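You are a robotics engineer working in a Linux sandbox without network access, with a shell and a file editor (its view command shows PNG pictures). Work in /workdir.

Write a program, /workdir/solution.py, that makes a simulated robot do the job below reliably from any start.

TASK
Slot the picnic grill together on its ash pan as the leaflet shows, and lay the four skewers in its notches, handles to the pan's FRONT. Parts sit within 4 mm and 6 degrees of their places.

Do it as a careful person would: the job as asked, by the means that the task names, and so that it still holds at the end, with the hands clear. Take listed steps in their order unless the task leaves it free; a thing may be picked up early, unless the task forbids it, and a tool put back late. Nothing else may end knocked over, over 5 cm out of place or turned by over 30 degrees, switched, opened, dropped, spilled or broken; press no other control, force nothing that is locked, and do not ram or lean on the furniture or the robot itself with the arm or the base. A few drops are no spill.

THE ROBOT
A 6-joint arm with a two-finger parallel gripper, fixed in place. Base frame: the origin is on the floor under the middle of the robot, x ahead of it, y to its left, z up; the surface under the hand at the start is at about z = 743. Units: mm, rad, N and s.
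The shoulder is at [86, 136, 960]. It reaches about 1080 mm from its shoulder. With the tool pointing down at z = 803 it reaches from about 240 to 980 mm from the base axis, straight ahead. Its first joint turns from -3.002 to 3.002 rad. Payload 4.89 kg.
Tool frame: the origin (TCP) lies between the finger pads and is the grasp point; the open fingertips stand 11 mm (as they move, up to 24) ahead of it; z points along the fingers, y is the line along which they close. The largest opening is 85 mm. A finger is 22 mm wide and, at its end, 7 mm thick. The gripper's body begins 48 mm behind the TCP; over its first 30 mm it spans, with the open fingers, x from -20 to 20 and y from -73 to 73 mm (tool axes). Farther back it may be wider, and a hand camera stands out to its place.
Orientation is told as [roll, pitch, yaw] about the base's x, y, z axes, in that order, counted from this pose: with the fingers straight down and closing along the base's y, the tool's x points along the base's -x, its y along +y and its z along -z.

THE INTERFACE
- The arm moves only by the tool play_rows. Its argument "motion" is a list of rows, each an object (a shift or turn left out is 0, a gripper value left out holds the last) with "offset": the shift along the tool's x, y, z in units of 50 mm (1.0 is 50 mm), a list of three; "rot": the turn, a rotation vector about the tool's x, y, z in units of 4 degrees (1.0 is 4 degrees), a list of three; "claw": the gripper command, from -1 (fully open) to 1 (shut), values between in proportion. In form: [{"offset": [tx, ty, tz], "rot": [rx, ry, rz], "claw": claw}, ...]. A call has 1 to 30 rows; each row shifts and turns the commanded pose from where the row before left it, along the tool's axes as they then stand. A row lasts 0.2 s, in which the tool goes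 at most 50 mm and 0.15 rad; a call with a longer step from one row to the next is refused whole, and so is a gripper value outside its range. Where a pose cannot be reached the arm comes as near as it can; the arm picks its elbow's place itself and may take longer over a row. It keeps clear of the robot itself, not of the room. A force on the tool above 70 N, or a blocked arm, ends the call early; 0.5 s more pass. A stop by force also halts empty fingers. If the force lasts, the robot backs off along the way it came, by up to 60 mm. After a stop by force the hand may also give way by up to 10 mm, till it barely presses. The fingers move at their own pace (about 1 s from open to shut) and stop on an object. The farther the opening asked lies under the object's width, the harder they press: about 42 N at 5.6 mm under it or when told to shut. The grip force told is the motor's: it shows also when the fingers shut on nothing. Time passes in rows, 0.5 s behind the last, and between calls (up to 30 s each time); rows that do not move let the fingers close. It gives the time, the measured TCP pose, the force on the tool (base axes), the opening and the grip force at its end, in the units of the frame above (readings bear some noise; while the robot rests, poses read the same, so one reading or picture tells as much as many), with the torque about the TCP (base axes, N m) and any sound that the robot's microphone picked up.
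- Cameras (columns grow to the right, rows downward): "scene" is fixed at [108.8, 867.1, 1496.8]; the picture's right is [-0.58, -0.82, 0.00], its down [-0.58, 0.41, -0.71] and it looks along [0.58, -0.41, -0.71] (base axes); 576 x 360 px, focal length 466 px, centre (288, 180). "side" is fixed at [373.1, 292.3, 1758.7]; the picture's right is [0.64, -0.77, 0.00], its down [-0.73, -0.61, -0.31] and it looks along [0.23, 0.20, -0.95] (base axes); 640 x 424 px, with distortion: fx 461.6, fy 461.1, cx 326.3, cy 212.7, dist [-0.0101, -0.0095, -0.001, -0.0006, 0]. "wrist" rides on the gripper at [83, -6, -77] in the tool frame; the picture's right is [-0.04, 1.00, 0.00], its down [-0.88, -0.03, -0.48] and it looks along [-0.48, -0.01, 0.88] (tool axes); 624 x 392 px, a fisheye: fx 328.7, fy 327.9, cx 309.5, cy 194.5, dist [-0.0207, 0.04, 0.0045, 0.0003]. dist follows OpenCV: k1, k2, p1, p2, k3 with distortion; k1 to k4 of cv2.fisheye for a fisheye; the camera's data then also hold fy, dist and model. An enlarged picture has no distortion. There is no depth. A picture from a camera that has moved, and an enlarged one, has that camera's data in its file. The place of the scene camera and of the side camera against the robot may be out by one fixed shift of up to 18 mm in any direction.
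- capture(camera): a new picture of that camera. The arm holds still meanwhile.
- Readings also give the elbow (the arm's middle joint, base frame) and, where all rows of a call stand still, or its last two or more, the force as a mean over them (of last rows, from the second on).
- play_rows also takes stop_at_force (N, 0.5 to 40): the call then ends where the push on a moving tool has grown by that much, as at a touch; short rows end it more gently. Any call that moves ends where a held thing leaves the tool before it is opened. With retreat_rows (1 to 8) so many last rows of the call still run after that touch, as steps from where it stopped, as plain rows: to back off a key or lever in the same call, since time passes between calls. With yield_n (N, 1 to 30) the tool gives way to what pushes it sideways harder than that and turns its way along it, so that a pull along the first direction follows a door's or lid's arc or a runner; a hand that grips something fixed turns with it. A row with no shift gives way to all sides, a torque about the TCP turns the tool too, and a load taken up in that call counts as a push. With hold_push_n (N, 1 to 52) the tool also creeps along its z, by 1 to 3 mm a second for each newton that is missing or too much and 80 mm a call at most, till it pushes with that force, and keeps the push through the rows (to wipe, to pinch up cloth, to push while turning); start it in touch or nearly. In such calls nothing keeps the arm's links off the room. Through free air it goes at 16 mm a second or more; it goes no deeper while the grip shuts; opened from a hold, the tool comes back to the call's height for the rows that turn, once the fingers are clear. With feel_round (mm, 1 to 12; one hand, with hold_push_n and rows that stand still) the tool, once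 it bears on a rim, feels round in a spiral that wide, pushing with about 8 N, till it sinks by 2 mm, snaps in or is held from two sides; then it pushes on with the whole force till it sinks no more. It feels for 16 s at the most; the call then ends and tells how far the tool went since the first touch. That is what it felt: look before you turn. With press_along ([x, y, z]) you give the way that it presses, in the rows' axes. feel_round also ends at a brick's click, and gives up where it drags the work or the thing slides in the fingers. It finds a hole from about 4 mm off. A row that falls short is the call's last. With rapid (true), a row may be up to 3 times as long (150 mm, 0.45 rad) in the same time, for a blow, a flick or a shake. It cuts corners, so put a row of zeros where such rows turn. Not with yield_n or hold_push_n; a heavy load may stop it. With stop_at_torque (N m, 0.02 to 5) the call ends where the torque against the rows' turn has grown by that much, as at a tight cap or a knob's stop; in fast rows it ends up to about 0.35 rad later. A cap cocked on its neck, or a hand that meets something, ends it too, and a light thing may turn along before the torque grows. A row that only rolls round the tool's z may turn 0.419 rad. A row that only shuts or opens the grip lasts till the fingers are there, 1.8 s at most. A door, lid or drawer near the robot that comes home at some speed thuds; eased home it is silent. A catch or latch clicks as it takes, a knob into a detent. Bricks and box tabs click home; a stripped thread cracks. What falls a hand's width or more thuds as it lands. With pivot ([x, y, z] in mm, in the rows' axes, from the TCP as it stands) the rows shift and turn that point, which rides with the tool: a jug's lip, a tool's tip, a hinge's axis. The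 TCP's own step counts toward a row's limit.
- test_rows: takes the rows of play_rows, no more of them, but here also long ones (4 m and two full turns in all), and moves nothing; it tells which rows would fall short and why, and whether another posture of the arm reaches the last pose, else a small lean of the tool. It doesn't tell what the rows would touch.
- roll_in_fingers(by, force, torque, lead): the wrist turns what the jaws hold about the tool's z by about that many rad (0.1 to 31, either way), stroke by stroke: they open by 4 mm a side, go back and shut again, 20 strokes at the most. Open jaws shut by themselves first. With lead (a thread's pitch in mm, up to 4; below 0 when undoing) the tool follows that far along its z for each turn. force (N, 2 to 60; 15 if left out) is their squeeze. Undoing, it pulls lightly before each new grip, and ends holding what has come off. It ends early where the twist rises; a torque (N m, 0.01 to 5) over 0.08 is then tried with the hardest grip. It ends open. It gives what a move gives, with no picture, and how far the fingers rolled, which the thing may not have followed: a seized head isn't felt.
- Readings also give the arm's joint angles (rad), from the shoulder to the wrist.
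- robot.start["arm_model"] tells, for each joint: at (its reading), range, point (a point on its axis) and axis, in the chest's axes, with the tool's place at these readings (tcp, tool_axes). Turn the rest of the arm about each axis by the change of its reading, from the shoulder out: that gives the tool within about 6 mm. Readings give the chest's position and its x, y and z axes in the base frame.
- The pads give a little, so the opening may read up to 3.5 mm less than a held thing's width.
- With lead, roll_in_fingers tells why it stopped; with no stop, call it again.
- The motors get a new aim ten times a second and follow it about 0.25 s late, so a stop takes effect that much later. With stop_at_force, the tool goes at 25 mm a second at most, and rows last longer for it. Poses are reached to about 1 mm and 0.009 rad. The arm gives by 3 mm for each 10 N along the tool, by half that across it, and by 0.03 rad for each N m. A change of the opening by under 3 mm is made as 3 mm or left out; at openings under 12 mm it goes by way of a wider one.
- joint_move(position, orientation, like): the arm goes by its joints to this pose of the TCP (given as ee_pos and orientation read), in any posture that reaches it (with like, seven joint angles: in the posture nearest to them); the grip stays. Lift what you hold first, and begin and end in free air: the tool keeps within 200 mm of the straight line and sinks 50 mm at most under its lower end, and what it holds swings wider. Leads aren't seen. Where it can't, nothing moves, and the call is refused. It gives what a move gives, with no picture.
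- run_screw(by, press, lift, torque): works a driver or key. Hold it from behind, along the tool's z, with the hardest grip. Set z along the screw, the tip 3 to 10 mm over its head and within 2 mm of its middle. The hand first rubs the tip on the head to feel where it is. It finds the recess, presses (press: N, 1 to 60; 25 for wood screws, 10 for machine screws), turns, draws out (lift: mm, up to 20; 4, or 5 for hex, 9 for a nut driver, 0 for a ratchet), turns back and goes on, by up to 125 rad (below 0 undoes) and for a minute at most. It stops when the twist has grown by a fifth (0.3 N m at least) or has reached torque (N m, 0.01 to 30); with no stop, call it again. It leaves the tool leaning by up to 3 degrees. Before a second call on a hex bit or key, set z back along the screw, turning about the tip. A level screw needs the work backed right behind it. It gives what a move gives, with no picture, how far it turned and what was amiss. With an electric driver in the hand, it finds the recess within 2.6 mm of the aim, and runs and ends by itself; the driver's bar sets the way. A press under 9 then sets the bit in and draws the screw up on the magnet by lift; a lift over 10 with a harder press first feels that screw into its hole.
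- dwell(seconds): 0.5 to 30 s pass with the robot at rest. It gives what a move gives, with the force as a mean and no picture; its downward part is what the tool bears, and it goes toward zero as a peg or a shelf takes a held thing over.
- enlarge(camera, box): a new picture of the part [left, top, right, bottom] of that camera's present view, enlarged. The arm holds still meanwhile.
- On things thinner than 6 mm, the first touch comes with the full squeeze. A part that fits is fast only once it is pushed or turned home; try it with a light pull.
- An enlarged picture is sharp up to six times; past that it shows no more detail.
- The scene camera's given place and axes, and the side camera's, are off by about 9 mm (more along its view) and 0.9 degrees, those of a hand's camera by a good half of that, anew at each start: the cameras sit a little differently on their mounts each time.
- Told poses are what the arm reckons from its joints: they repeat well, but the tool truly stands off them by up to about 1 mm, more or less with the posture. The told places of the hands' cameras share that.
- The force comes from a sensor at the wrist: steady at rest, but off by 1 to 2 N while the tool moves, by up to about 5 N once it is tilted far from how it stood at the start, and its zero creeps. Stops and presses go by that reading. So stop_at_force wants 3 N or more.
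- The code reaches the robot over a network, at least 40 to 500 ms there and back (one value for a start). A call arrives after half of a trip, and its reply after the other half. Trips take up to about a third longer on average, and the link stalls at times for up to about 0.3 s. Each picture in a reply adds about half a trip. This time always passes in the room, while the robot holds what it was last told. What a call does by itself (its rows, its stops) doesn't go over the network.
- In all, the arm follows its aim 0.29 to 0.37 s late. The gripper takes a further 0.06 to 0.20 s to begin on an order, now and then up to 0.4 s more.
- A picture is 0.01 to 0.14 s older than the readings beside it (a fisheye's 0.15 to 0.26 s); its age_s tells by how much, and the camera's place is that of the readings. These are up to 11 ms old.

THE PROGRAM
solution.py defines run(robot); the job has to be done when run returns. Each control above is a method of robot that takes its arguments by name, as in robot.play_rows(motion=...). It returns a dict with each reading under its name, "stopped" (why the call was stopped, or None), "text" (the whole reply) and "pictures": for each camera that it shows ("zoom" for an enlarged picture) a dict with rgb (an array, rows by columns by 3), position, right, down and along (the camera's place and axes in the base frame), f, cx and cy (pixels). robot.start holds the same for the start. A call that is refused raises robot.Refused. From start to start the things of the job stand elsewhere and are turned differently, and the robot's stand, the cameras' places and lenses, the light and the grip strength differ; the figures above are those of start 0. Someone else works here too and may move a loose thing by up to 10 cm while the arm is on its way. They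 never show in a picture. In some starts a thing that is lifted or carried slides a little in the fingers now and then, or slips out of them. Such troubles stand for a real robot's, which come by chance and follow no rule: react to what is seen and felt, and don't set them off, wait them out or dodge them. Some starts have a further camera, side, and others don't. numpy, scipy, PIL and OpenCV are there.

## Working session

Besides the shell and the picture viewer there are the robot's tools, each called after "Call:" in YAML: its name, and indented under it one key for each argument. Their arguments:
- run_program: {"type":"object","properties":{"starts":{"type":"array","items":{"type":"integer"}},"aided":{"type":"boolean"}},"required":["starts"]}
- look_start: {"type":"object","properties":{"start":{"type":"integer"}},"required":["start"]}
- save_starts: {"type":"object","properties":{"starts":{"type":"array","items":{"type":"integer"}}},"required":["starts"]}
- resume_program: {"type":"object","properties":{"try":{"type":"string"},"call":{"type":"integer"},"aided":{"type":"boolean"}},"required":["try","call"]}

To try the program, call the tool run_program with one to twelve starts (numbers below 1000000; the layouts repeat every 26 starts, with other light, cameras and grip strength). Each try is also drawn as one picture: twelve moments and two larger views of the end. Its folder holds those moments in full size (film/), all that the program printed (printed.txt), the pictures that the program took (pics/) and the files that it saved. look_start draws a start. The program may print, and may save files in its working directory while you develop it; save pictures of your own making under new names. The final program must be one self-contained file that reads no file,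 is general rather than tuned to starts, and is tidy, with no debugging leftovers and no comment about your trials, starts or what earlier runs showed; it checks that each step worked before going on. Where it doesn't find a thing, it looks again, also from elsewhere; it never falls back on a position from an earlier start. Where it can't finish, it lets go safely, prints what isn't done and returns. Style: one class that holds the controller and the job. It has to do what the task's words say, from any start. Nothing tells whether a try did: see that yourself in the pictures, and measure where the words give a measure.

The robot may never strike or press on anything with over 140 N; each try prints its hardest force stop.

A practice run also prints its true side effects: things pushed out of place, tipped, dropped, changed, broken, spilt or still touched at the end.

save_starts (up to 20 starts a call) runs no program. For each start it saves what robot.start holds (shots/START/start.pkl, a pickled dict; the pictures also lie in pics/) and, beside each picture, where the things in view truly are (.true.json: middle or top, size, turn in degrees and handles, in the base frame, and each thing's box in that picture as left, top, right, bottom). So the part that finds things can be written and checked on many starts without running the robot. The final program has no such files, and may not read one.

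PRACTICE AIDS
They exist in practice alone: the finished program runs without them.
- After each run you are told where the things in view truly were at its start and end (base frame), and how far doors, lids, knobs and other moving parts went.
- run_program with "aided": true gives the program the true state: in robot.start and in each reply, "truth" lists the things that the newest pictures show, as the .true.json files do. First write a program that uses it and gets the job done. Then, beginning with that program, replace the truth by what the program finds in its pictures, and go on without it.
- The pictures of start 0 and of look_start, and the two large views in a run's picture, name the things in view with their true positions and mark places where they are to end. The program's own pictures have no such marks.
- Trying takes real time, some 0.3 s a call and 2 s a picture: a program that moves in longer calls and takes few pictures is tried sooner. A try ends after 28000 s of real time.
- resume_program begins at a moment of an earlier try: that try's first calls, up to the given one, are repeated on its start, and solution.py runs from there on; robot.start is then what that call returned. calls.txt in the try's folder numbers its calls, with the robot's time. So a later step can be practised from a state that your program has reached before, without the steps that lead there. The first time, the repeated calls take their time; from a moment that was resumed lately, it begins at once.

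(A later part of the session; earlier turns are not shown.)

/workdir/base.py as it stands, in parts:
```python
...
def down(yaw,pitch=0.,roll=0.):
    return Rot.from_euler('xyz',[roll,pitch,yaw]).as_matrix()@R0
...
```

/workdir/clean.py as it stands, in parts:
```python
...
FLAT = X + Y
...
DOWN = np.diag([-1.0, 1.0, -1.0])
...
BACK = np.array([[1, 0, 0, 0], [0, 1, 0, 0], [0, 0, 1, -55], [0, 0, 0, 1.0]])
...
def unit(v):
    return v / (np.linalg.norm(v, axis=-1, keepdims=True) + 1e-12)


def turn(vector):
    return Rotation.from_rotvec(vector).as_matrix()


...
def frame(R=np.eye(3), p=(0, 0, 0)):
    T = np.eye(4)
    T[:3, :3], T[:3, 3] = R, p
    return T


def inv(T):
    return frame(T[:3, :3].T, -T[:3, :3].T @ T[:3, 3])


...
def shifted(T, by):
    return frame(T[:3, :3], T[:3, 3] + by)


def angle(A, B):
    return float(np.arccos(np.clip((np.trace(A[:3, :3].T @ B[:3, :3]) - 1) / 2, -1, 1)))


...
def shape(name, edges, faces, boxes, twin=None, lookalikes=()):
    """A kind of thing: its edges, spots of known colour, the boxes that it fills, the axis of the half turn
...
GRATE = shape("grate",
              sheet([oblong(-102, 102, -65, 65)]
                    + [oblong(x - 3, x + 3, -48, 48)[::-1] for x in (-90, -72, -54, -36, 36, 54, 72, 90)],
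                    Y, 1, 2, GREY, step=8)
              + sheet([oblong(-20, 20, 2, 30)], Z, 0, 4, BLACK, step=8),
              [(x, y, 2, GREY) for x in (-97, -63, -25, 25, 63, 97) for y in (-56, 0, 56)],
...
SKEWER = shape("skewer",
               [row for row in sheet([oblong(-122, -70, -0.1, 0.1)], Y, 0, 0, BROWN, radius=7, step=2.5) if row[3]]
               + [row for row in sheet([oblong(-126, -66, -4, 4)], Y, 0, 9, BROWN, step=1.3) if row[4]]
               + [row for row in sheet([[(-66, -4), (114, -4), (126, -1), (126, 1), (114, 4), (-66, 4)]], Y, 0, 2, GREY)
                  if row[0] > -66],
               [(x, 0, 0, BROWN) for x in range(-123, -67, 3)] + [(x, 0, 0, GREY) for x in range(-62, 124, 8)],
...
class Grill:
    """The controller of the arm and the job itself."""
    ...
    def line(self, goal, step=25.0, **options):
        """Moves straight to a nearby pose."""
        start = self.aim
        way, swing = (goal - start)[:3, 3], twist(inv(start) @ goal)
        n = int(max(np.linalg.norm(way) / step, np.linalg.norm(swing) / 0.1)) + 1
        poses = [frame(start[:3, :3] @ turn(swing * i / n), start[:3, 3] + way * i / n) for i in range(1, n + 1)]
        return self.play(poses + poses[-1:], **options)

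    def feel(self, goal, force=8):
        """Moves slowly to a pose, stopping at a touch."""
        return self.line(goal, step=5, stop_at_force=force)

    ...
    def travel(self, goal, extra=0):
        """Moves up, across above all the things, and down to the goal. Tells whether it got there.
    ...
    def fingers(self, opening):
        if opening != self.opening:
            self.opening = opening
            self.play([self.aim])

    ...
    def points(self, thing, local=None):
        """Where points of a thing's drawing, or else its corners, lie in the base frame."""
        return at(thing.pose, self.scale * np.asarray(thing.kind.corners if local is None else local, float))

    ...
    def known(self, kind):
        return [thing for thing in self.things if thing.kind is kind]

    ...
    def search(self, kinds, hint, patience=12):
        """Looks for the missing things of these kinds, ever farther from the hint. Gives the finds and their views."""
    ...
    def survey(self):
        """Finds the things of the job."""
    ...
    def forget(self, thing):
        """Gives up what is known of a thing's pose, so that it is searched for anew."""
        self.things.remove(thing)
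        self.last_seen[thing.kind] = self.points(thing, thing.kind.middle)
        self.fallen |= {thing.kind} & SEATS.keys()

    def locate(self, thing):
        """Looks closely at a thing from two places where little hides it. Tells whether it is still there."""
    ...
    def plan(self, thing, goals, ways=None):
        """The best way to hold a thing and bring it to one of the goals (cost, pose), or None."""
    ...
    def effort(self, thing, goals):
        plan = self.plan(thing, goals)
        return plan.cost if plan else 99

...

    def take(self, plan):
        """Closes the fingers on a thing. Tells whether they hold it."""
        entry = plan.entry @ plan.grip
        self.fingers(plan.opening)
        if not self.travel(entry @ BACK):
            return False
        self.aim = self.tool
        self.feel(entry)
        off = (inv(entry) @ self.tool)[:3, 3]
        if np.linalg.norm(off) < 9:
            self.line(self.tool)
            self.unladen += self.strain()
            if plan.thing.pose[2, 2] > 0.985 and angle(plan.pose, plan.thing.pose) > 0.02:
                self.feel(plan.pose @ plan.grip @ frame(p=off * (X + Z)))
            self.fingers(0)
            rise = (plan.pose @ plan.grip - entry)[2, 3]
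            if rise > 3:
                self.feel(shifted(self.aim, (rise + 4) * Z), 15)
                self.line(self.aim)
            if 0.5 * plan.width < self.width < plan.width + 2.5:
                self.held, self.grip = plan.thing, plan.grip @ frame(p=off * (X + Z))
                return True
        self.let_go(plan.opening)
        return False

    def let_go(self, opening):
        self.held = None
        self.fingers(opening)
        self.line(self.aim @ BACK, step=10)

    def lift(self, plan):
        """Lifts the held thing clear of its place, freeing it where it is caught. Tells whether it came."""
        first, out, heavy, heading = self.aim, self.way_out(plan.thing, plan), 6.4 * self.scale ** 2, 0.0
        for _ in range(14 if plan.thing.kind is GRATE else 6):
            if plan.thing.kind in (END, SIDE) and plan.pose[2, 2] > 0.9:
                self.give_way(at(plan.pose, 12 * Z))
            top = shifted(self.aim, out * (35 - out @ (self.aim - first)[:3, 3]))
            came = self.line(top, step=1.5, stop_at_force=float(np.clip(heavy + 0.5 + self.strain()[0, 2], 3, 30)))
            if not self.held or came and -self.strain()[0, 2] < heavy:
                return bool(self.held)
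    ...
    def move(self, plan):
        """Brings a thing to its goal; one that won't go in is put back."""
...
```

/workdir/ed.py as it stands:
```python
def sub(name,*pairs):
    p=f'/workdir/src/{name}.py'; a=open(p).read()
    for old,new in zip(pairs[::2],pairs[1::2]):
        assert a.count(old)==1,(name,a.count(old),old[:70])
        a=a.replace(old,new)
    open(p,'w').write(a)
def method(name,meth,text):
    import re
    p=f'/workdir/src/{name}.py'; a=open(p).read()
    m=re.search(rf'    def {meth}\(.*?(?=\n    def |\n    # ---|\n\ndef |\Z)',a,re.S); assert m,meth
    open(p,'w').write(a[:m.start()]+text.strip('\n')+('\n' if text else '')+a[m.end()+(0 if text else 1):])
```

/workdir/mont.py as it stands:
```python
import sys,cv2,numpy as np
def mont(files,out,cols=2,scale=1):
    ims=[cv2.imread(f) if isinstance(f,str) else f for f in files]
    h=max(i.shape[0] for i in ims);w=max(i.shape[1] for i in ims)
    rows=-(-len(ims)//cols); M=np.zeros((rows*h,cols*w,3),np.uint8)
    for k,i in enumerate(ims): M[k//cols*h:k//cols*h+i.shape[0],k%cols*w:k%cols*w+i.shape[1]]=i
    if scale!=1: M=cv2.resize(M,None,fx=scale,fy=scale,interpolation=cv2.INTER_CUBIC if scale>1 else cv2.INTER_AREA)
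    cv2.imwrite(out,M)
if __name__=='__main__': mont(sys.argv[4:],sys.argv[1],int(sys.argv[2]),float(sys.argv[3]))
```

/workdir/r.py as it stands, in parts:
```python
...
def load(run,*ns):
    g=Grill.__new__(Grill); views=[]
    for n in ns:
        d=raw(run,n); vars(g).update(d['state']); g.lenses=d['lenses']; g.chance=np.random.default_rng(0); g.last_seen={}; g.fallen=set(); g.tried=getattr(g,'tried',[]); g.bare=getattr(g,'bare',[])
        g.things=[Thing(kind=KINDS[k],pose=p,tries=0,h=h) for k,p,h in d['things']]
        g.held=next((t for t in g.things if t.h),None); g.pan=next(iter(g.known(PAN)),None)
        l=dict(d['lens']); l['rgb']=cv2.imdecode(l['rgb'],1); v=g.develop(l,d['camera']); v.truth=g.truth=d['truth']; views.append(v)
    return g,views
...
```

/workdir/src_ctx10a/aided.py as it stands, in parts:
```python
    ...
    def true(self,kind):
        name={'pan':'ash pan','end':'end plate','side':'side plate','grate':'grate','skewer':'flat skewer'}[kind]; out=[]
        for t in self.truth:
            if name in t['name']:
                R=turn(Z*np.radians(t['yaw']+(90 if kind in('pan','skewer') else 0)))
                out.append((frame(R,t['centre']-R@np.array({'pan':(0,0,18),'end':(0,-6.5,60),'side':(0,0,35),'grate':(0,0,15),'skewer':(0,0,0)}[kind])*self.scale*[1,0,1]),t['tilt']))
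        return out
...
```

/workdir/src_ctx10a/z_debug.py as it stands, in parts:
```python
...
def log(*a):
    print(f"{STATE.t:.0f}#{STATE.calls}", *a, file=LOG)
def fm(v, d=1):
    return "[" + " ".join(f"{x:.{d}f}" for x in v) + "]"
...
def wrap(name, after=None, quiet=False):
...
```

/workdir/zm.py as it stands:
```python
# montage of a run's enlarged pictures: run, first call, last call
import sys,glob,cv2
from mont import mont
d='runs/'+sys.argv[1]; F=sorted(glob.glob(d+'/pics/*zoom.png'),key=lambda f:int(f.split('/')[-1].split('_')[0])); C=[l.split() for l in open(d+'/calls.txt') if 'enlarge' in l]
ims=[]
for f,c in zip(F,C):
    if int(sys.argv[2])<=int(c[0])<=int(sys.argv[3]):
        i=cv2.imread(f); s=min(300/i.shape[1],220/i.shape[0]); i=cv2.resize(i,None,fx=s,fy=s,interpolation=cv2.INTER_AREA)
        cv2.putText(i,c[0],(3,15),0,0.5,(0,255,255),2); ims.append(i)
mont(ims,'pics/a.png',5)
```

View /workdir/pics/a.png

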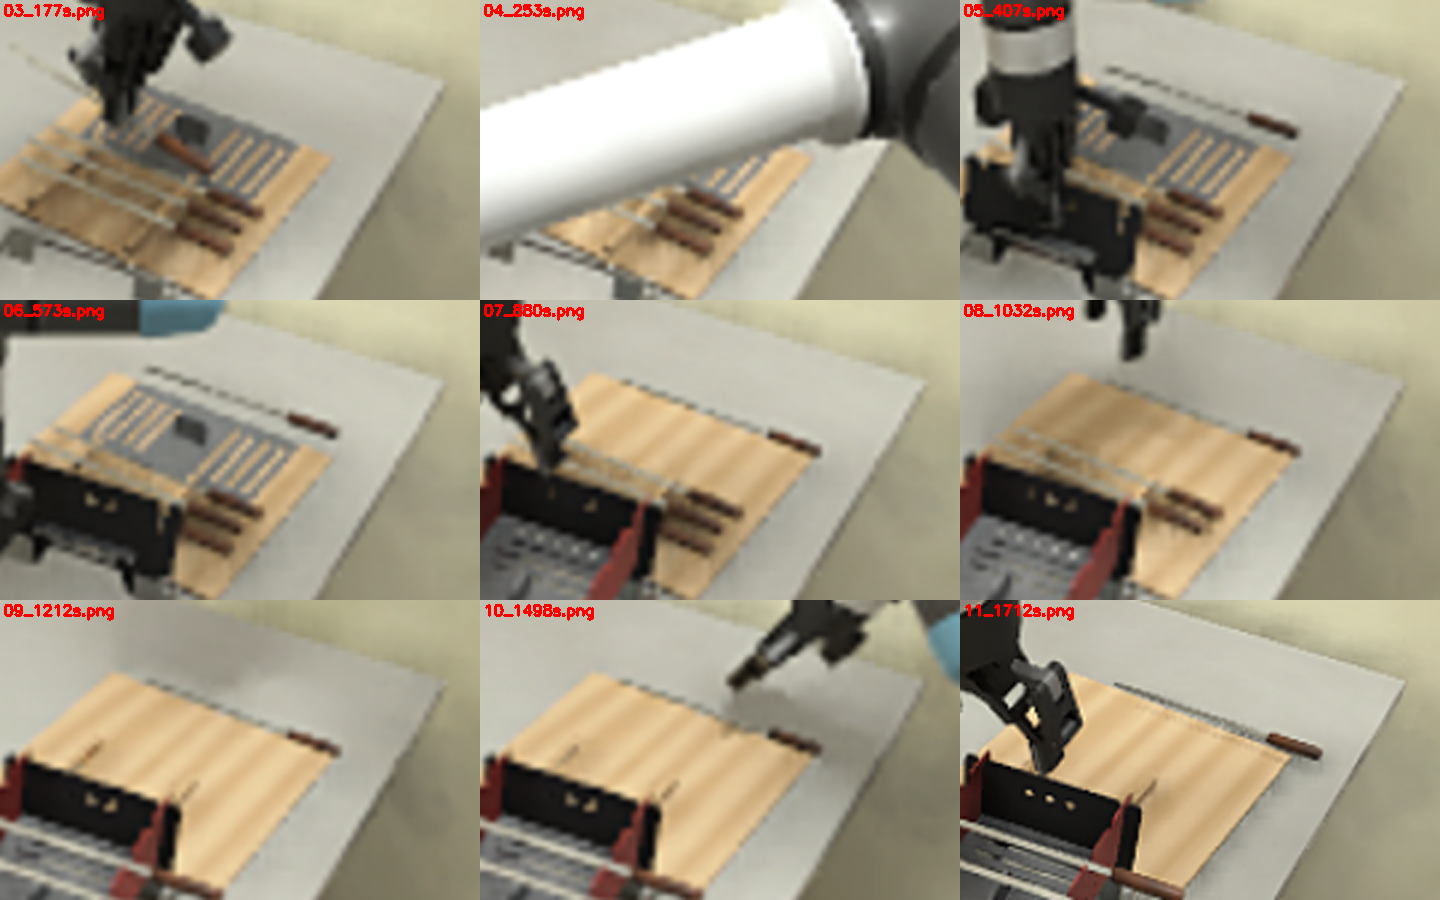

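```bash
cd /workdir && python3 -c "
import cv2,glob
from mont import mont
ims=[]
for f in sorted(glob.glob('runs/054_start330/film/*.png'))[3:]:
    i=cv2.imread(f); h,w=i.shape[:2]
    c=i[int(h*0.22):int(h*0.5),int(w*0.52):int(w*0.8)]
    c=cv2.resize(c,(480,300),interpolation=cv2.INTER_CUBIC); cv2.putText(c,f.split('/')[-1],(3,15),0,0.5,(0,0,255),2); ims.append(c)
print(h,w)
mont(ims,'pics/a.png',3)
"; sed -n '52,82p' runs/054_start330/calls.txt | tr '\n' ';'
```

```text
400 640
52 134.9 s enlarge;53 140.4 s play_rows;54 140.6 s enlarge;55 144.9 s play_rows;56 145.1 s enlarge;57 147.9 s play_rows;58 150.8 s play_rows;59 155.9 s play_rows;60 159.3 s play_rows;61 160.6 s play_rows;62 161.9 s dwell;63 163.3 s play_rows;64 164.6 s dwell;65 170.5 s play_rows;66 171.7 s dwell;67 177.0 s play_rows;68 183.9 s play_rows;69 190.8 s play_rows;70 192.6 s play_rows;71 198.2 s play_rows;72 200.3 s play_rows;73 201.8 s play_rows;74 204.4 s play_rows;75 205.7 s play_rows;76 208.0 s play_rows;77 213.4 s play_rows;78 219.5 s play_rows;79 221.6 s play_rows;80 221.8 s enlarge;81 226.4 s play_rows;82 226.7 s enlarge;
```

View /workdir/pics/a.png

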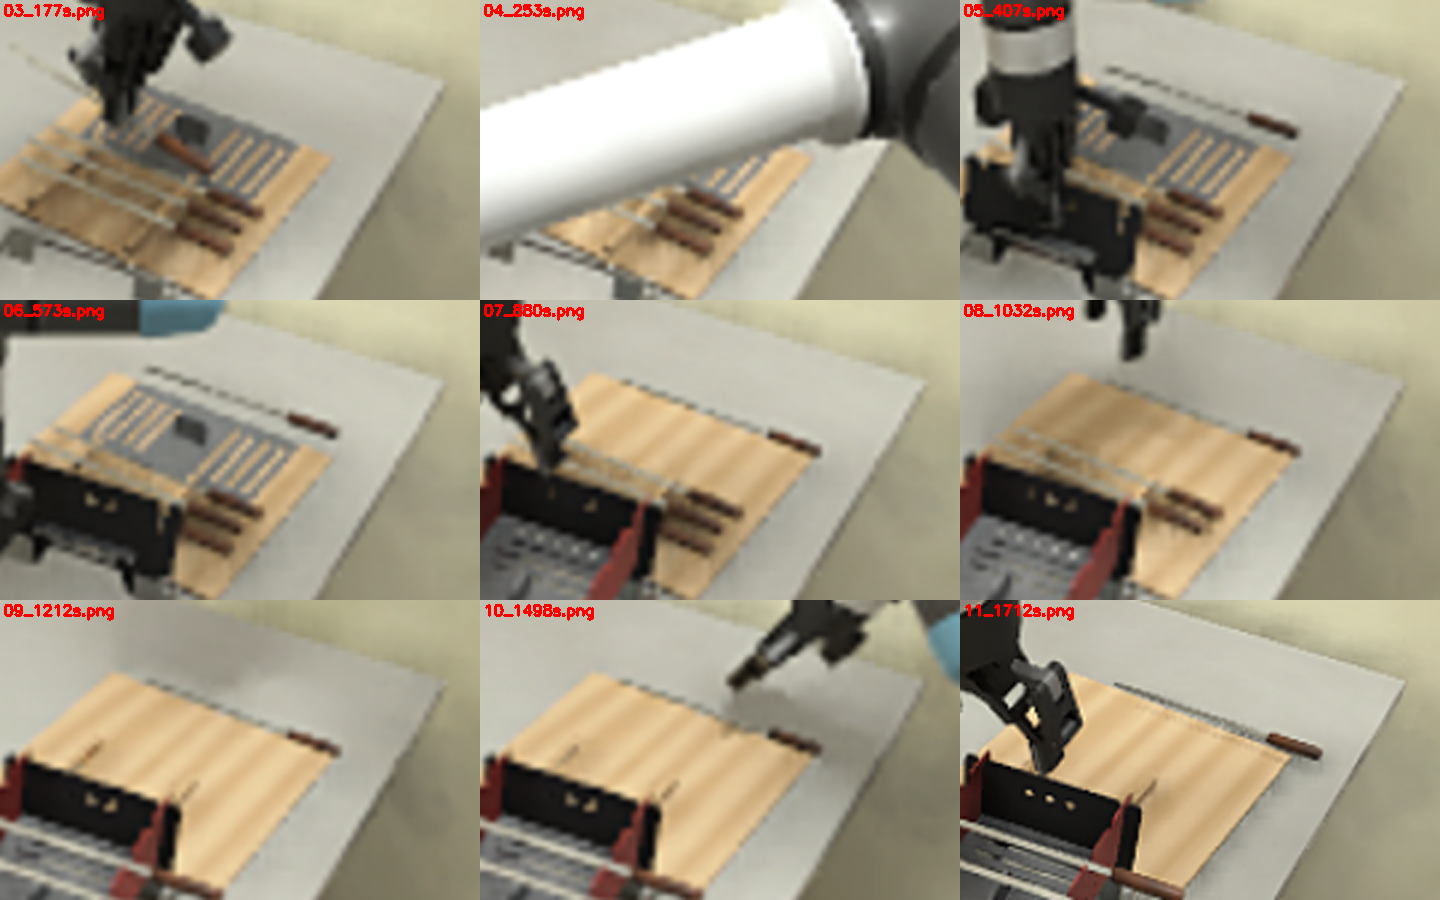

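```bash
cd /workdir && awk '$2>560 && $2<890 {printf "%s:%s:%s ", $1,int($2), substr($4,1,1)}' runs/054_start330/calls.txt; python3 zm.py 054_start330 205 310; sed -n '100,112p' runs/053_start338/log.txt | cut -c1-260
```

```text
205:560:d 206:565:p 207:572:p 208:579:p 209:581:p 210:582:e 211:589:p 212:591:p 213:591:e 214:598:p 215:600:p 216:602:p 217:603:p 218:608:p 219:612:p 220:614:p 221:615:p 222:616:e 223:623:p 224:625:p 225:625:e 226:626:p 227:633:p 228:635:p 229:637:p 230:638:p 231:645:p 232:652:p 233:659:p 234:661:p 235:662:p 236:665:p 237:666:p 238:669:p 239:671:p 240:671:e 241:675:p 242:675:e 243:681:p 244:681:e 245:686:p 246:686:e 247:689:p 248:695:p 249:698:p 250:703:p 251:706:p 252:708:p 253:709:d 254:710:p 255:712:d 256:718:p 257:719:d 258:724:p 259:731:p 260:738:p 261:745:p 262:749:p 263:751:p 264:755:p 265:755:e 266:756:e 267:761:p 268:764:p 269:765:p 270:770:p 271:772:p 272:774:p 273:776:p 274:779:p 275:781:p 276:781:e 277:784:p 278:785:e 279:790:p 280:790:e 281:794:p 282:795:e 283:800:p 284:801:e 285:804:p 286:804:e 287:808:p 288:808:e 289:834:p 290:838:p 291:843:p 292:847:p 293:848:p 294:849:d 295:851:p 296:852:d 297:858:p 298:859:d 299:865:p 300:868:p 301:869:p 302:871:p 303:874:p 304:876:p 305:877:e 306:880:p 307:880:e 308:885:p 309:885:e 310:888:p 311:889:e 1964#555 strain [0.4 0.2 -0.5][0.24 0.35 -0.01][693.3 44.5 780.6] 
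1970#557 strain [0.5 0.5 -5.4][-0.01 0.01 -0.02][692.7 45.6 816.4] 
2000#565 check_grip v70 gra s0.87 t14/15 e[0.3 -0.4 1.1] y-0.1 G[-0.4 0.0 28.7] z[0.00 0.00 -1.00] 
2014#569 put True left[-0.5 0.0 0.7] F[0.3 1.5 -2.8] held True 
2027#577 confirm v72 True ash s0.41 t0/0 e[-0.6 -0.2 -0.6] y-0.1  
2027#577 confirm v72 True gra s0.72 t0/0 e[-0.3 -0.8 0.6] y-0.1 seat[-0.6 0.8 0.8] a0.4 
2036#581 confirm v74 True ske s0.76 t1/8 e[-0.3 0.1 0.7] y0.1  
2053#588 fingers shut 0.0 
2057#590 take skewer False cost 1.3 G[-89 0 19] z[0.00 0.00 -1.00] lean -0.00 to -0.00 goal -0.00 open 28 spare 302 off[0.9 0.7 -60.5] w28.0 g0.1 F[0.6 0.5 -1.0] 
2069#596 confirm v76 True ash s0.43 t0/0 e[-0.6 -0.5 -0.6] y-0.2  
2078#600 confirm v78 False ske s0.06 t0/0 e[4.2 12.8 1.2] y5.5  
2091#606 find v81 skewer ske s0.84 t11/0 e[-0.6 -0.9 0.7] y-0.2; ske s0.80 t24/0 e[-0.8 -0.3 0.8] y-0.2; ske s0.75 t17/0 e[0.0 -0.6 0.8] y-0.2; ske s0.78 t2/8 e[-0.4 -0.6 -0.1] y0.4 cpu22
2122#610 confirm v83 True ash s0.42 t0/0 e[-0.7 -0.5 -0.6] y-0.2  
```

View /workdir/pics/a.png

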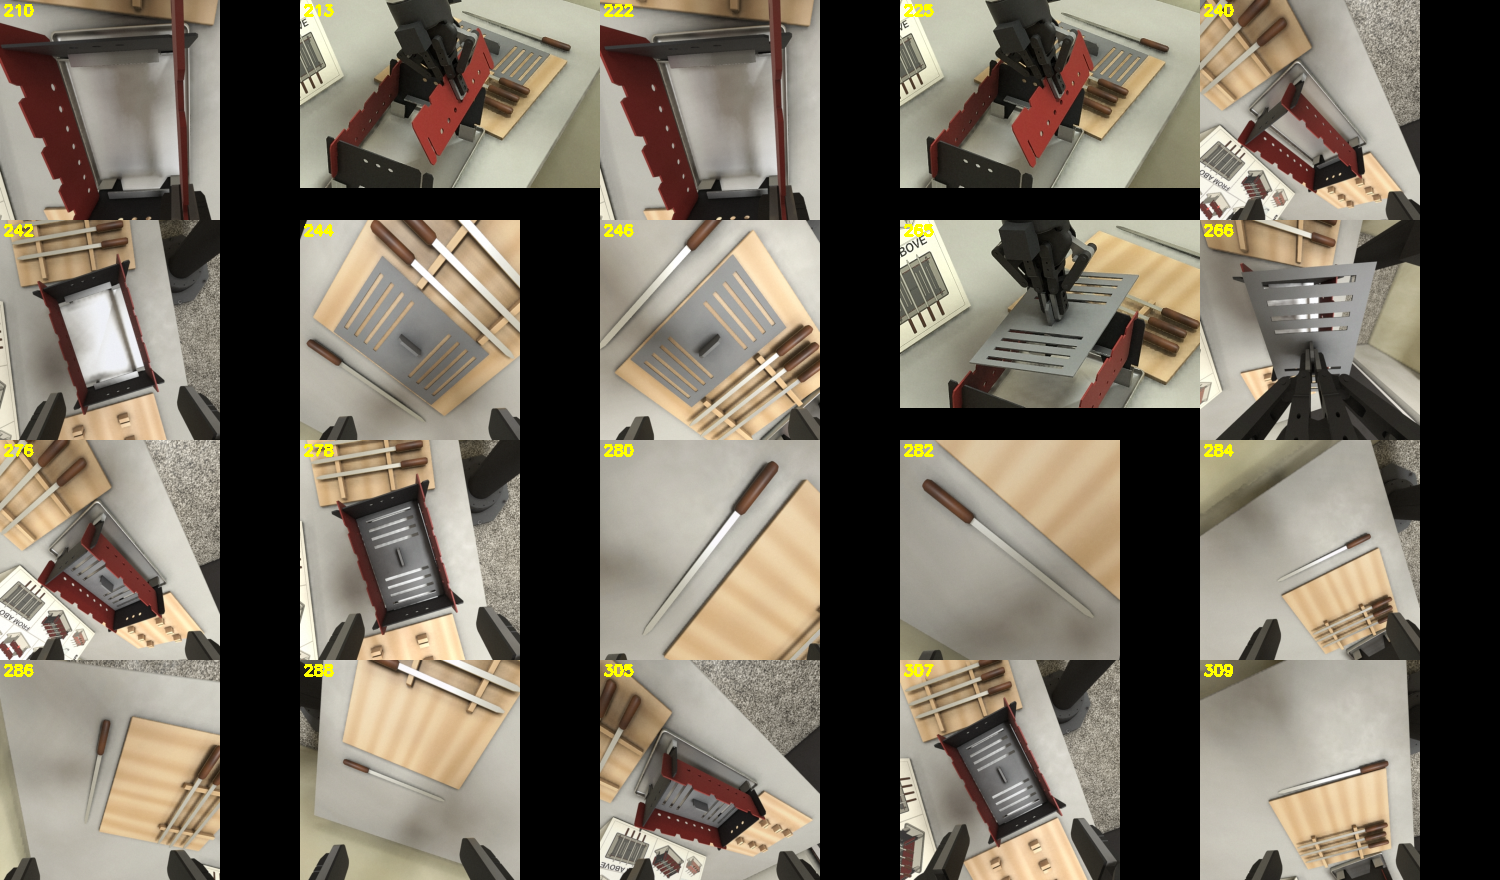

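```bash
cd /workdir && python3 - <<'E'
import json,glob,numpy as np
seen=set()
for f in sorted(glob.glob('shots/*/pics/*.true.json')):
    s=f.split('/')[1]
    if s in seen: continue
    d=json.load(open(f)); T=d if isinstance(d,list) else d.get('things',d)
    g=lambda n:[t for t in T if n in t['name']]
    if g('board') and g('grate') and g('pan'):
        seen.add(s); b,gr,p=g('skewer board'),g('grate')[0],g('pan')[0]
        if not b: continue
        b=b[0]
        if len(seen)==1: print(b)
        sc=max(p['size'])/270
        a=np.radians(b['yaw']); R=np.array([[np.cos(a),np.sin(a)],[-np.sin(a),np.cos(a)]])
        if len(seen)<30: print(s,'%.3f'%sc,(np.array(b['size'])/sc).round(1),(R@(np.array(gr['centre'])-b['centre'])[:2]/sc).round(1),round((gr['yaw']-b['yaw'])%180,1))
E
grep -n "BOARD\|review_rack\|RACK" src/*.py | cut -c1-170; cat ed.py; sed -n 1,90p src/z_debug.py | cut -c1-220
```

```text
{'name': 'skewer board', 'centre': [694.0, 134.0, 754.0], 'size': [261.0, 322.0, 22.0], 'yaw': -85.0, 'tilt': 0, 'foot_top_z': [743.0, 764.0], 'box': [311, 88, 480, 197]}
0 1.048 [249.  307.2  21. ] [61.3  0.4] 90.0
1000 1.044 [287.2 269.   23. ] [71.4 -0.5] 90.0
1003 1.052 [275.7 306.1  23.8] [69.5 -0.4] 90.0
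1004 1.030 [286.5 305.   21.4] [71.1 -0.1] 90.0
1006 1.026 [273.9 277.8  21.4] [69.2 -0.7] 90.0
1008 1.011 [294.7 304.6  20.8] [73.7  1.2] 90.0
1009 1.007 [298.8 315.7  20.8] [83.5 -8.5] 89.0
1010 1.026 [255.4 299.2  23.4] [63.5 -0.4] 90.0
1011 0.967 [283.4 311.4  22.8] [71.6 -0. ] 90.0
105 0.981 [273.1 285.3  24.5] [68.3 -0.3] 90.0
12 1.044 [287.2 269.   23. ] [71.4 -0.5] 90.0
13 1.007 [265.  283.9  21.8] [66.4  0.6] 90.0
14 1.030 [262.2 293.3  21.4] [66. -0.] 90.0
16 1.030 [286.5 305.   21.4] [71.1 -0.1] 90.0
17 1.078 [259.8 275.6  22.3] [66.4 -1. ] 90.0
19 0.993 [298.2 326.4  24.2] [73.7  0.2] 90.0
20 1.011 [294.7 304.6  20.8] [73.7  1.2] 90.0
22 1.026 [255.4 299.2  23.4] [63.5 -0.4] 90.0
23 0.967 [283.4 311.4  22.8] [71.6 -0. ] 90.0
25 1.037 [254.6 279.6  22.2] [62.7  0.8] 90.0
259 1.037 [254.6 279.6  22.2] [62.7  0.8] 90.0
26 1.048 [249.  307.2  21. ] [61.3  0.4] 90.0
264 1.063 [253.1 271.9  20.7] [62.3 -1.3] 90.0
3 0.948 [292.1 292.1  25.3] [ 76.4 -12.5] 90.0
312 1.048 [249.  307.2  21. ] [61.3  0.4] 90.0
4 1.063 [253.1 271.9  20.7] [62.3 -1.3] 90.0
5 1.015 [257.2 289.7  22.7] [83.7 -1.1] 100.0
52 1.048 [249.  307.2  21. ] [61.3  0.4] 90.0
53 0.981 [273.1 285.3  24.5] [68.3 -0.3] 90.0
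src/a_head.py:14:BOARD = 8.5
src/b_shapes.py:115:RACK = shape("plate rack",
src/b_shapes.py:128:CONVINCING = {PAN: 0.42, RACK: 0.25, END: 0.42, SIDE: 0.42, GRATE: 0.55, SKEWER: 0.52}
src/d_see.py:175:            slack = {PAN: ON_TABLE, RACK: ON_TABLE, SKEWER: [0.002] + FREE[1:]}.get(thing.kind, FREE)
src/e_look.py:78:        self.table = self.known(GRATE)[0].pose[2, 3] - BOARD * self.scale
src/e_look.py:133:        self.rack = Thing(kind=RACK, pose=frame(turn(Z * np.arctan2(plates[0][1, 0], plates[0][0, 0])), spot))
src/e_look.py:215:    def review_rack(self):
src/f_job.py:114:        floor = self.table + (BOARD * self.scale + 2 if own[:, 2].min() > self.table + 6 else 1)
src/f_job.py:322:            self.review_rack()
src/f_job.py:354:        for rack, y, side in product(self.known(RACK), (0, 65, -65), (1, -1)):
src/f_job.py:366:        front = min(other.pose[0, 3] for other in [self.pan] + self.known(RACK)) - 135
src/f_job.py:407:            self.review_rack()
src/z_debug.py:17:    dy = (np.degrees(np.arctan2(th.pose[1, 0], th.pose[0, 0])) - t['yaw'] - (90 if th.kind in (PAN, SKEWER, RACK) else 0) + per / 2) % per - per / 2
def sub(name,*pairs):
    p=f'/workdir/src/{name}.py'; a=open(p).read()
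    for old,new in zip(pairs[::2],pairs[1::2]):
        assert a.count(old)==1,(name,a.count(old),old[:70])
        a=a.replace(old,new)
    open(p,'w').write(a)
def method(name,meth,text):
    import re
    p=f'/workdir/src/{name}.py'; a=open(p).read()
    m=re.search(rf'    def {meth}\(.*?(?=\n    def |\n    # ---|\n\ndef |\Z)',a,re.S); assert m,meth
    open(p,'w').write(a[:m.start()]+text.strip('\n')+('\n' if text else '')+a[m.end()+(0 if text else 1):])


# ---- practice only
import pickle, time, traceback
LOG = open("log.txt", "w", buffering=1)
STATE = Thing(t=0, n=0, calls=0, truth=[], depth=0, quiet=0, reply={})
def log(*a):
    print(f"{STATE.t:.0f}#{STATE.calls}", *a, file=LOG)
def fm(v, d=1):
    return "[" + " ".join(f"{x:.{d}f}" for x in v) + "]"
def terr(g, th):
    c = g.points(th, th.kind.middle)
    l = [t for t in STATE.truth if {'skewer': 'flat skewer'}.get(th.kind.name, th.kind.name) in t['name']]
    o = f"{th.kind.name[:3]} s{getattr(th, 'support', 0):.2f} t{np.degrees(np.arccos(np.clip(th.pose[2, 2], -1, 1))):.0f}"
    if not l: return o + " @" + fm(c, 0)
    t = min(l, key=lambda t: np.linalg.norm(c - t['centre'])); per = 360 if th.kind in (END, SKEWER) else 180
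    dy = (np.degrees(np.arctan2(th.pose[1, 0], th.pose[0, 0])) - t['yaw'] - (90 if th.kind in (PAN, SKEWER, RACK) else 0) + per / 2) % per - per / 2
    return o + f"/{t['tilt']} e{fm(c - t['centre'])} y{dy:.1f}"
def wrap(name, after=None, quiet=False):
    f = getattr(Grill, name)
    def w(g, *a, **k):
        t0 = time.process_time(); r = f(g, *a, **k); dt = time.process_time() - t0
        try: m = after(g, r, *a)
        except Exception as e: m = "dbgerr " + repr(e)
        if m is not None: log(name, m, f"cpu{dt:.0f}" if dt > 8 else "")
        return r
    setattr(Grill, name, w)
def dump(g, view, points, camera="wrist"):
    STATE.n += 1
    lens = dict(view.lens); lens["rgb"] = cv2.imencode(".png", lens["rgb"])[1]
    st = {k: v for k, v in vars(g).items() if k not in ("robot", "lenses", "things", "pan", "rack", "held", "last_seen", "chance", "fallen")}
    pickle.dump(dict(lens=lens, camera=camera, state=st, truth=STATE.truth, call=STATE.calls,
                     lenses={c: {k: v for k, v in l.items() if k != "rgb"} for c, l in g.lenses.items()},
                     things=[(t.kind.name, t.pose, t is g.held) for t in g.things]), open(f"v{STATE.n:03d}.pkl", "wb"))
def seat_err(g, th):
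    E = min((inv(s) @ th.pose @ tw for s in g.seats(th.kind) for tw in th.kind.twins), key=lambda E: np.linalg.norm(E[:3, 3]) + angle(E, np.eye(4)))
    return f"seat{fm(E[:3, 3])} a{np.degrees(angle(E, np.eye(4))):.1f}" if np.linalg.norm(E[:3, 3]) < 50 else ""
wrap("shoot", dump)
wrap("find", lambda g, r, kind, views, *a: f"v{STATE.n} {kind.name} " + "; ".join(terr(g, t) for t in r))
wrap("calibrate", lambda g, r, *a: f"{bool(r)} scale {g.scale:.3f} table {g.table:.1f} " + "; ".join(terr(g, t) for t in g.things)
     + str([(round(t['size'][0] / 270, 3), t['foot_top_z'][0]) for t in STATE.truth if 'ash' in t['name']]))
wrap("enlist", lambda g, r, c: f"v{STATE.n} {c} {c in g.watchers} {fm(g.camera_error[c][:3, 3])} {fm(np.degrees(twist(g.camera_error[c])))}")
wrap("find_front", lambda g, r: f"v{STATE.n} {fm(g.pan.pose[:3, 0], 2)} {fm(g.pan.pose[:3, 3])}")
wrap("confirm", lambda g, r, th, *v: f"v{STATE.n} {r} {terr(g, th)} {seat_err(g, th) if th.kind in SEATS else ''}")
wrap("take", lambda g, r, p: f"{p.thing.kind.name} {r} cost {p.cost:.1f} G{fm(p.grip[:3, 3], 0)} z{fm(p.grip[:3, 2], 2)} lean {lean(p.thing.pose):.2f} to {lean(p.pose):.2f} goal {lean(p.goal):.2f} open {p.opening:.0f} sp
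     f"off{fm((inv(p.pose @ p.grip) @ g.tool)[:3, 3])} w{g.width} g{STATE.reply.get('gripper_force')} F{fm(g.force)}")
wrap("fingers", lambda g, r, o: f"shut {g.width}" if o == 0 and not 1.7 < g.width < 2.4 and not g.held else None)
wrap("lift", lambda g, r, p: None if r else f"{r} F{fm(g.force)}")
wrap("ease_out", lambda g, r, away, push: f"v{STATE.n} head {np.degrees(np.arcsin(np.cross(away, push)[2])):.0f} turned {np.degrees(r):.1f} " + terr(g, g.known(GRATE)[0]) + fm(g.tool[:3, 3]) + f" w{g.width}"
     + str({t['name'][-5:]: (t['centre'][:2], t['yaw']) for t in STATE.truth if 'board' in t['name'] or 'grate' in t['name']}))
wrap("grill_stands", lambda g, r, v: None if r else f"v{STATE.n} {r}")
wrap("find_bare", lambda g, r: str(len(g.bare)))
wrap("effort", lambda g, r, th, *a: f"{r:.1f}" if not g.on_pan() or g.missing(END) < 0 else None)
wrap("strain", lambda g, r, *a: fm(r[0]) + fm(r[1], 2) + fm(g.tool[:3, 3]) if g.held and g.held.kind is not SKEWER else None)
Grill.force = property(lambda g: g.wrench[0])
import sys
wrap("plan", lambda g, r, th, *a: None if r or sys._getframe(2).f_code.co_name == "effort" else f"NONE {len(a)} {terr(g, th)}")
wrap("drag", lambda g, r, p: f"cost {p.cost:.1f} by {fm((p.goal - p.pose)[:3, 3], 0)}")
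wrap("check_grip", lambda g, r: f"v{STATE.n} " + (f"{terr(g, g.held)} G{fm(g.grip[:3, 3])} z{fm(g.grip[:3, 2], 2)}" if g.held else "lost"))
wrap("put", lambda g, r, p: f"{r} left{fm((g.tool - p.goal @ g.grip)[:3, 3])} F{fm(g.force)} held {bool(g.held)}")
wrap("travel", lambda g, r, goal, *a: None if r else f"STOP {fm((g.tool - goal)[:3, 3], 0)} F{fm(g.force)}")
wrap("feel", lambda g, r, goal, *a: None if r or np.linalg.norm((g.tool - goal)[:3, 3]) < 9 else f"STOP {fm((g.tool - goal)[:3, 3], 0)} F{fm(g.force)} M{STATE.reply.get('moment')}")
for name in ("draw_rack",):
    wrap(name, lambda g, r, *a: str(r))
KNOWN = ('t', 'ee_pos', 'orientation', 'wrist_force', 'moment', 'width', 'gripper_force', 'joint angles', 'elbow', 'chest position', 'chest axes', 'mean force', "joints allow a turn about the tool's z of", 'stops so far'
def run(robot):
    class W:
        start, Refused = robot.start, robot.Refused
        def __getattr__(s, n):
            def call(**k):
                o = getattr(robot, n)(**k); STATE.calls += 1
                STATE.t = o.get('t', STATE.t)
                if o.get('truth') and n == 'enlarge': STATE.truth = o['truth']
                if n != 'enlarge':
                    STATE.reply = o
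                    ex = [l[:110] for l in o['text'].split('\n') if l.split(':')[0] not in KNOWN and "row's line" not in l]
                    if ex: log('!!', ex, o['ee_pos'])
                return o
            return call
    g = Grill(W())
    try: g.job()
    except Exception: log(traceback.format_exc()); print(traceback.format_exc()[-600:])
    if robot.start.get('truth'):
        pickle.dump(STATE.truth, open("end.pkl", "wb"))
    import resource; log("END cpu", round(time.process_time()), "mem", resource.getrusage(0).ru_maxrss // 1000)
```

```bash
cd /workdir && python3 - <<'E'
import ed
ed.method('f_job','take','''
    def take(self, plan):
        """Closes the fingers on a thing. Tells whether they hold it."""
        thing, entry = plan.thing, plan.entry @ plan.grip
        self.fingers(plan.opening)
        if not self.travel(entry @ BACK):
            return False
        self.aim = self.tool
        self.feel(entry)
        off = (inv(entry) @ self.tool)[:3, 3]
        self.line(self.tool)
        self.unladen += self.strain()
        if thing.kind is SKEWER and -11 < off[2] < -3 and self.points(thing, plan.grip[:3, 3] * X)[2] < self.table + 11:
            self.nudge(thing)
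        elif np.linalg.norm(off) < 9:
            if thing.pose[2, 2] > 0.985 and angle(plan.pose, thing.pose) > 0.02:
                self.feel(plan.pose @ plan.grip @ frame(p=off * (X + Z)))
            self.fingers(0)
            rise = (plan.pose @ plan.grip - entry)[2, 3]
            if rise > 3:
                self.feel(shifted(self.aim, (rise + 4) * Z), 15)
                self.line(self.aim)
            if 0.5 * plan.width < self.width < plan.width + 2.5:
                self.held, self.grip = thing, plan.grip @ frame(p=off * (X + Z))
                return True
        self.let_go(plan.opening)
        return False

    def nudge(self, skewer):
        """Pushes a skewer on the table away from the edge beside it, on which one of the open fingers has come down."""
        rest = self.aim
        self.line(shifted(rest, -2 * Z))
        force, moment = self.strain()
        aside = unit(rest[:3, 1] * FLAT) * np.sign((moment - np.cross(0.023 * rest[:3, 2], force)) @ rest[:3, 0])
        self.line(shifted(self.tool, Z))
        if self.feel(shifted(self.aim, 18 * aside), 4):
            self.feel(shifted(self.aim, 18 * aside - 4 * Z), 4)
        self.forget(skewer)
''')
ed.sub('z_debug','for name in ("draw_rack",):','wrap("nudge", lambda g, r, *a: fm(g.tool[:3, 3]))\nfor name in ("draw_rack",):')
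open('x_edge.py','w').write('''

def job(g):
    g.survey()
    away = g.away(g.known(GRATE)[0]); place = g.bare[0]
    low = lambda: min(g.known(SKEWER), key=lambda s: np.linalg.norm((s.pose - place)[:3, 3]))
    for n in range(2):
        sk = min(g.known(SKEWER), key=lambda s: g.effort(s, [(0, place)])); g.locate(sk); home = shifted(sk.pose, 2 * Z)
        g.move(g.plan(sk, [(0, place @ frame(turn(Z * 0.1 * (n - 0.5))))]))
        g.search([SKEWER], place[:3, 3], 1); sk = low()
        for x in (-96, 60)[:2 - n]:
            h = g.points(sk, x * X) * FLAT + (g.table + 25.5) * Z + 22 * away
            T = frame(place[:3, :3] @ DOWN, h)
            g.fingers(0); g.travel(T @ BACK); g.feel(T); g.feel(shifted(T, -(60 if x < 0 else 33) * away), 3); g.line(shifted(g.tool, 4 * away)); g.let_go(0)
        g.forget(sk); g.tried = []; log("SET UP")
        for _ in range(4):
            g.search([SKEWER], g.last_seen[SKEWER], 2); sk = low()
            if sk.pose[2, 3] > g.table + 12: break
            if g.locate(sk): g.move(g.plan(sk, [(0, home)]))
Grill.job = job
_strain = Grill.strain
def strain(g, *a):
    r = _strain(g, *a)
    if sys._getframe(1).f_code.co_name == "nudge": log("felt", fm(r[0]), fm(r[1], 2), fm(g.tool[:3, 3]))
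    return r
Grill.strain = strain
''')
E
cat mk.py; python3 mk.py x_edge.py && awk 'length>120' clean.py
```

```text
import sys
s=''.join(open(f'src/{n}.py').read() for n in ('a_head','b_shapes','c_arm','d_see','e_look','f_job'))
import re
s=re.sub(r'\n{4,}','\n\n\n',s); s=re.sub(r'\n\n\n(    (def|#))',r'\n\n\1',s)
open('clean.py','w').write(s)
if 'clean' not in sys.argv: s+=open('src/z_debug.py').read()
for a in sys.argv[1:]:
    if a.endswith('.py'): s+=open(a).read()
open('solution.py','w').write(s); compile(s,'solution.py','exec')
```

Call:
run_program:
  starts: [330,332,335,333]
  aided: true

```text
start 330: the program ran to its end; ended at 558 s after 189 calls; force stops 0; side effects: none; picture: runs/055_start330/film.png
truly, at the start (base frame, mm): steel ash pan middle [536.0, 358.0, 759.0], turned -82.0 degrees; black end plate middle [559.0, 780.0, 811.0], turned 7.0 degrees; red side plate middle [574.0, 650.0, 786.0], turned -173.0 degrees; black end plate middle [566.0, 714.0, 811.0], turned 7.0 degrees; red side plate middle [582.0, 584.0, 786.0], turned -173.0 degrees; fire grate middle [568.0, -7.0, 764.0], turned 179.0 degrees; flat skewer middle [577.0, 196.0, 763.0], turned -104.0 degrees; flat skewer middle [572.0, 148.0, 763.0], turned -91.0 degrees; flat skewer middle [577.0, 112.0, 763.0], turned -91.0 degrees; flat skewer middle [570.0, 80.0, 763.0], turned -91.0 degrees; skewer board middle [570.0, 64.0, 751.0], turned -91.0 degrees
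truly, at the end (base frame, mm): steel ash pan middle [538.0, 362.0, 759.0], turned -83.0 degrees; black end plate middle [559.0, 780.0, 811.0], turned 7.0 degrees; red side plate middle [574.0, 650.0, 786.0], turned -173.0 degrees; black end plate middle [566.0, 714.0, 811.0], turned 7.0 degrees; red side plate middle [582.0, 584.0, 786.0], turned -173.0 degrees; fire grate middle [569.0, -2.0, 764.0], turned 178.0 degrees; flat skewer middle [578.0, 200.0, 763.0], turned -104.0 degrees; flat skewer middle [571.0, 145.0, 763.0], turned -95.0 degrees; flat skewer middle [578.0, 117.0, 763.0], turned -91.0 degrees; flat skewer middle [571.0, 85.0, 763.0], turned -92.0 degrees; skewer board middle [571.0, 69.0, 751.0], turned -92.0 degrees

start 332: the program ran to its end; ended at 726 s after 236 calls; force stops 0; side effects: none; picture: runs/055_start332/film.png
truly, at the start (base frame, mm): steel ash pan middle [622.0, 383.0, 750.0], turned -80.0 degrees; black end plate middle [555.0, 768.0, 801.0], turned 8.0 degrees; red side plate middle [566.0, 659.0, 776.0], turned -167.0 degrees; black end plate middle [564.0, 707.0, 801.0], turned -172.0 degrees; red side plate middle [577.0, 597.0, 776.0], turned -167.0 degrees; fire grate middle [629.0, -8.0, 755.0], turned -174.0 degrees; flat skewer middle [607.0, 191.0, 754.0], turned -84.0 degrees; flat skewer middle [611.0, 155.0, 754.0], turned -84.0 degrees; flat skewer middle [615.0, 119.0, 754.0], turned -84.0 degrees; flat skewer middle [619.0, 83.0, 754.0], turned -84.0 degrees; plate rack middle [568.0, 676.0, 748.0], turned -82.0 degrees
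truly, at the end (base frame, mm): steel ash pan middle [622.0, 383.0, 750.0], turned -80.0 degrees; black end plate middle [555.0, 768.0, 801.0], turned 8.0 degrees; red side plate middle [566.0, 659.0, 776.0], turned -167.0 degrees; black end plate middle [564.0, 707.0, 801.0], turned -172.0 degrees; red side plate middle [577.0, 597.0, 776.0], turned -167.0 degrees; fire grate middle [629.0, 0.0, 755.0], turned -175.0 degrees; flat skewer middle [609.0, 187.0, 754.0], turned -84.0 degrees; flat skewer middle [615.0, 167.0, 754.0], turned -77.0 degrees; flat skewer middle [618.0, 127.0, 754.0], turned -85.0 degrees; flat skewer middle [621.0, 91.0, 754.0], turned -85.0 degrees; skewer board middle [623.0, 75.0, 742.0], turned -85.0 degrees; picnic grill leaflet middle [923.0, 354.0, 864.0], turned -96.0 degrees

start 335: the program ran to its end; ended at 631 s after 243 calls; force stops 0; side effects: none; picture: runs/055_start335/film.png
truly, at the start (base frame, mm): steel ash pan middle [550.0, 216.0, 758.0], turned -90.0 degrees; black end plate middle [576.0, 631.0, 807.0], turned -11.0 degrees; red side plate middle [553.0, 510.0, 783.0], turned 169.0 degrees; black end plate middle [564.0, 569.0, 807.0], turned -11.0 degrees; red side plate middle [541.0, 448.0, 783.0], turned 169.0 degrees; fire grate middle [572.0, -147.0, 763.0], turned -175.0 degrees; flat skewer middle [543.0, 45.0, 760.0], turned -77.0 degrees; flat skewer middle [558.0, 4.0, 763.0], turned -85.0 degrees; flat skewer middle [561.0, -30.0, 763.0], turned -85.0 degrees; flat skewer middle [564.0, -63.0, 763.0], turned -86.0 degrees; skewer board middle [566.0, -78.0, 751.0], turned -85.0 degrees; picnic grill leaflet middle [887.0, 241.0, 873.0], turned -91.0 degrees; plate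 rack middle [559.0, 543.0, 756.0], turned -101.0 degrees
truly, at the end (base frame, mm): steel ash pan middle [550.0, 216.0, 758.0], turned -90.0 degrees; black end plate middle [576.0, 631.0, 807.0], turned -11.0 degrees; red side plate middle [553.0, 510.0, 783.0], turned 169.0 degrees; black end plate middle [564.0, 569.0, 807.0], turned -11.0 degrees; red side plate middle [541.0, 448.0, 783.0], turned 169.0 degrees; fire grate middle [573.0, -135.0, 763.0], turned -177.0 degrees; flat skewer middle [552.0, 57.0, 760.0], turned -79.0 degrees; flat skewer middle [559.0, -3.0, 763.0], turned -84.0 degrees; flat skewer middle [567.0, -20.0, 763.0], turned -86.0 degrees; flat skewer middle [569.0, -52.0, 763.0], turned -89.0 degrees; skewer board middle [570.0, -67.0, 751.0], turned -87.0 degrees; picnic grill leaflet middle [887.0, 241.0, 873.0], turned -91.0 degrees

start 333: the program ran to its end; ended at 606 s after 232 calls; force stops 0; side effects: none; picture: runs/055_start333/film.png
truly, at the start (base frame, mm): steel ash pan middle [746.0, 179.0, 752.0], turned -93.0 degrees; black end plate middle [791.0, 573.0, 804.0], turned -1.0 degrees; red side plate middle [799.0, 447.0, 779.0], turned 15.0 degrees; black end plate middle [801.0, 508.0, 803.0], turned -178.0 degrees; red side plate middle [772.0, 395.0, 779.0], turned 179.0 degrees; fire grate middle [712.0, -210.0, 758.0], turned 178.0 degrees; flat skewer middle [725.0, 0.0, 757.0], turned -91.0 degrees; flat skewer middle [717.0, -31.0, 757.0], turned -87.0 degrees; flat skewer middle [703.0, -80.0, 757.0], turned -93.0 degrees; flat skewer middle [723.0, -109.0, 757.0], turned -91.0 degrees
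truly, at the end (base frame, mm): steel ash pan middle [746.0, 179.0, 752.0], turned -93.0 degrees; black end plate middle [791.0, 573.0, 804.0], turned -1.0 degrees; red side plate middle [799.0, 447.0, 779.0], turned 15.0 degrees; black end plate middle [801.0, 508.0, 803.0], turned -178.0 degrees; red side plate middle [772.0, 395.0, 779.0], turned 179.0 degrees; fire grate middle [713.0, -204.0, 758.0], turned 177.0 degrees; flat skewer middle [731.0, 6.0, 757.0], turned -92.0 degrees; flat skewer middle [717.0, -30.0, 757.0], turned -86.0 degrees; flat skewer middle [707.0, -74.0, 757.0], turned -94.0 degrees; flat skewer middle [726.0, -104.0, 757.0], turned -92.0 degrees; skewer board middle [726.0, -121.0, 745.0], turned -93.0 degrees
truly, parts that move: brown carton back wall turns from 90 (shut) to 0 (open) degrees: 178 at the start, 178 to 178 on the way, 178 at the end
```

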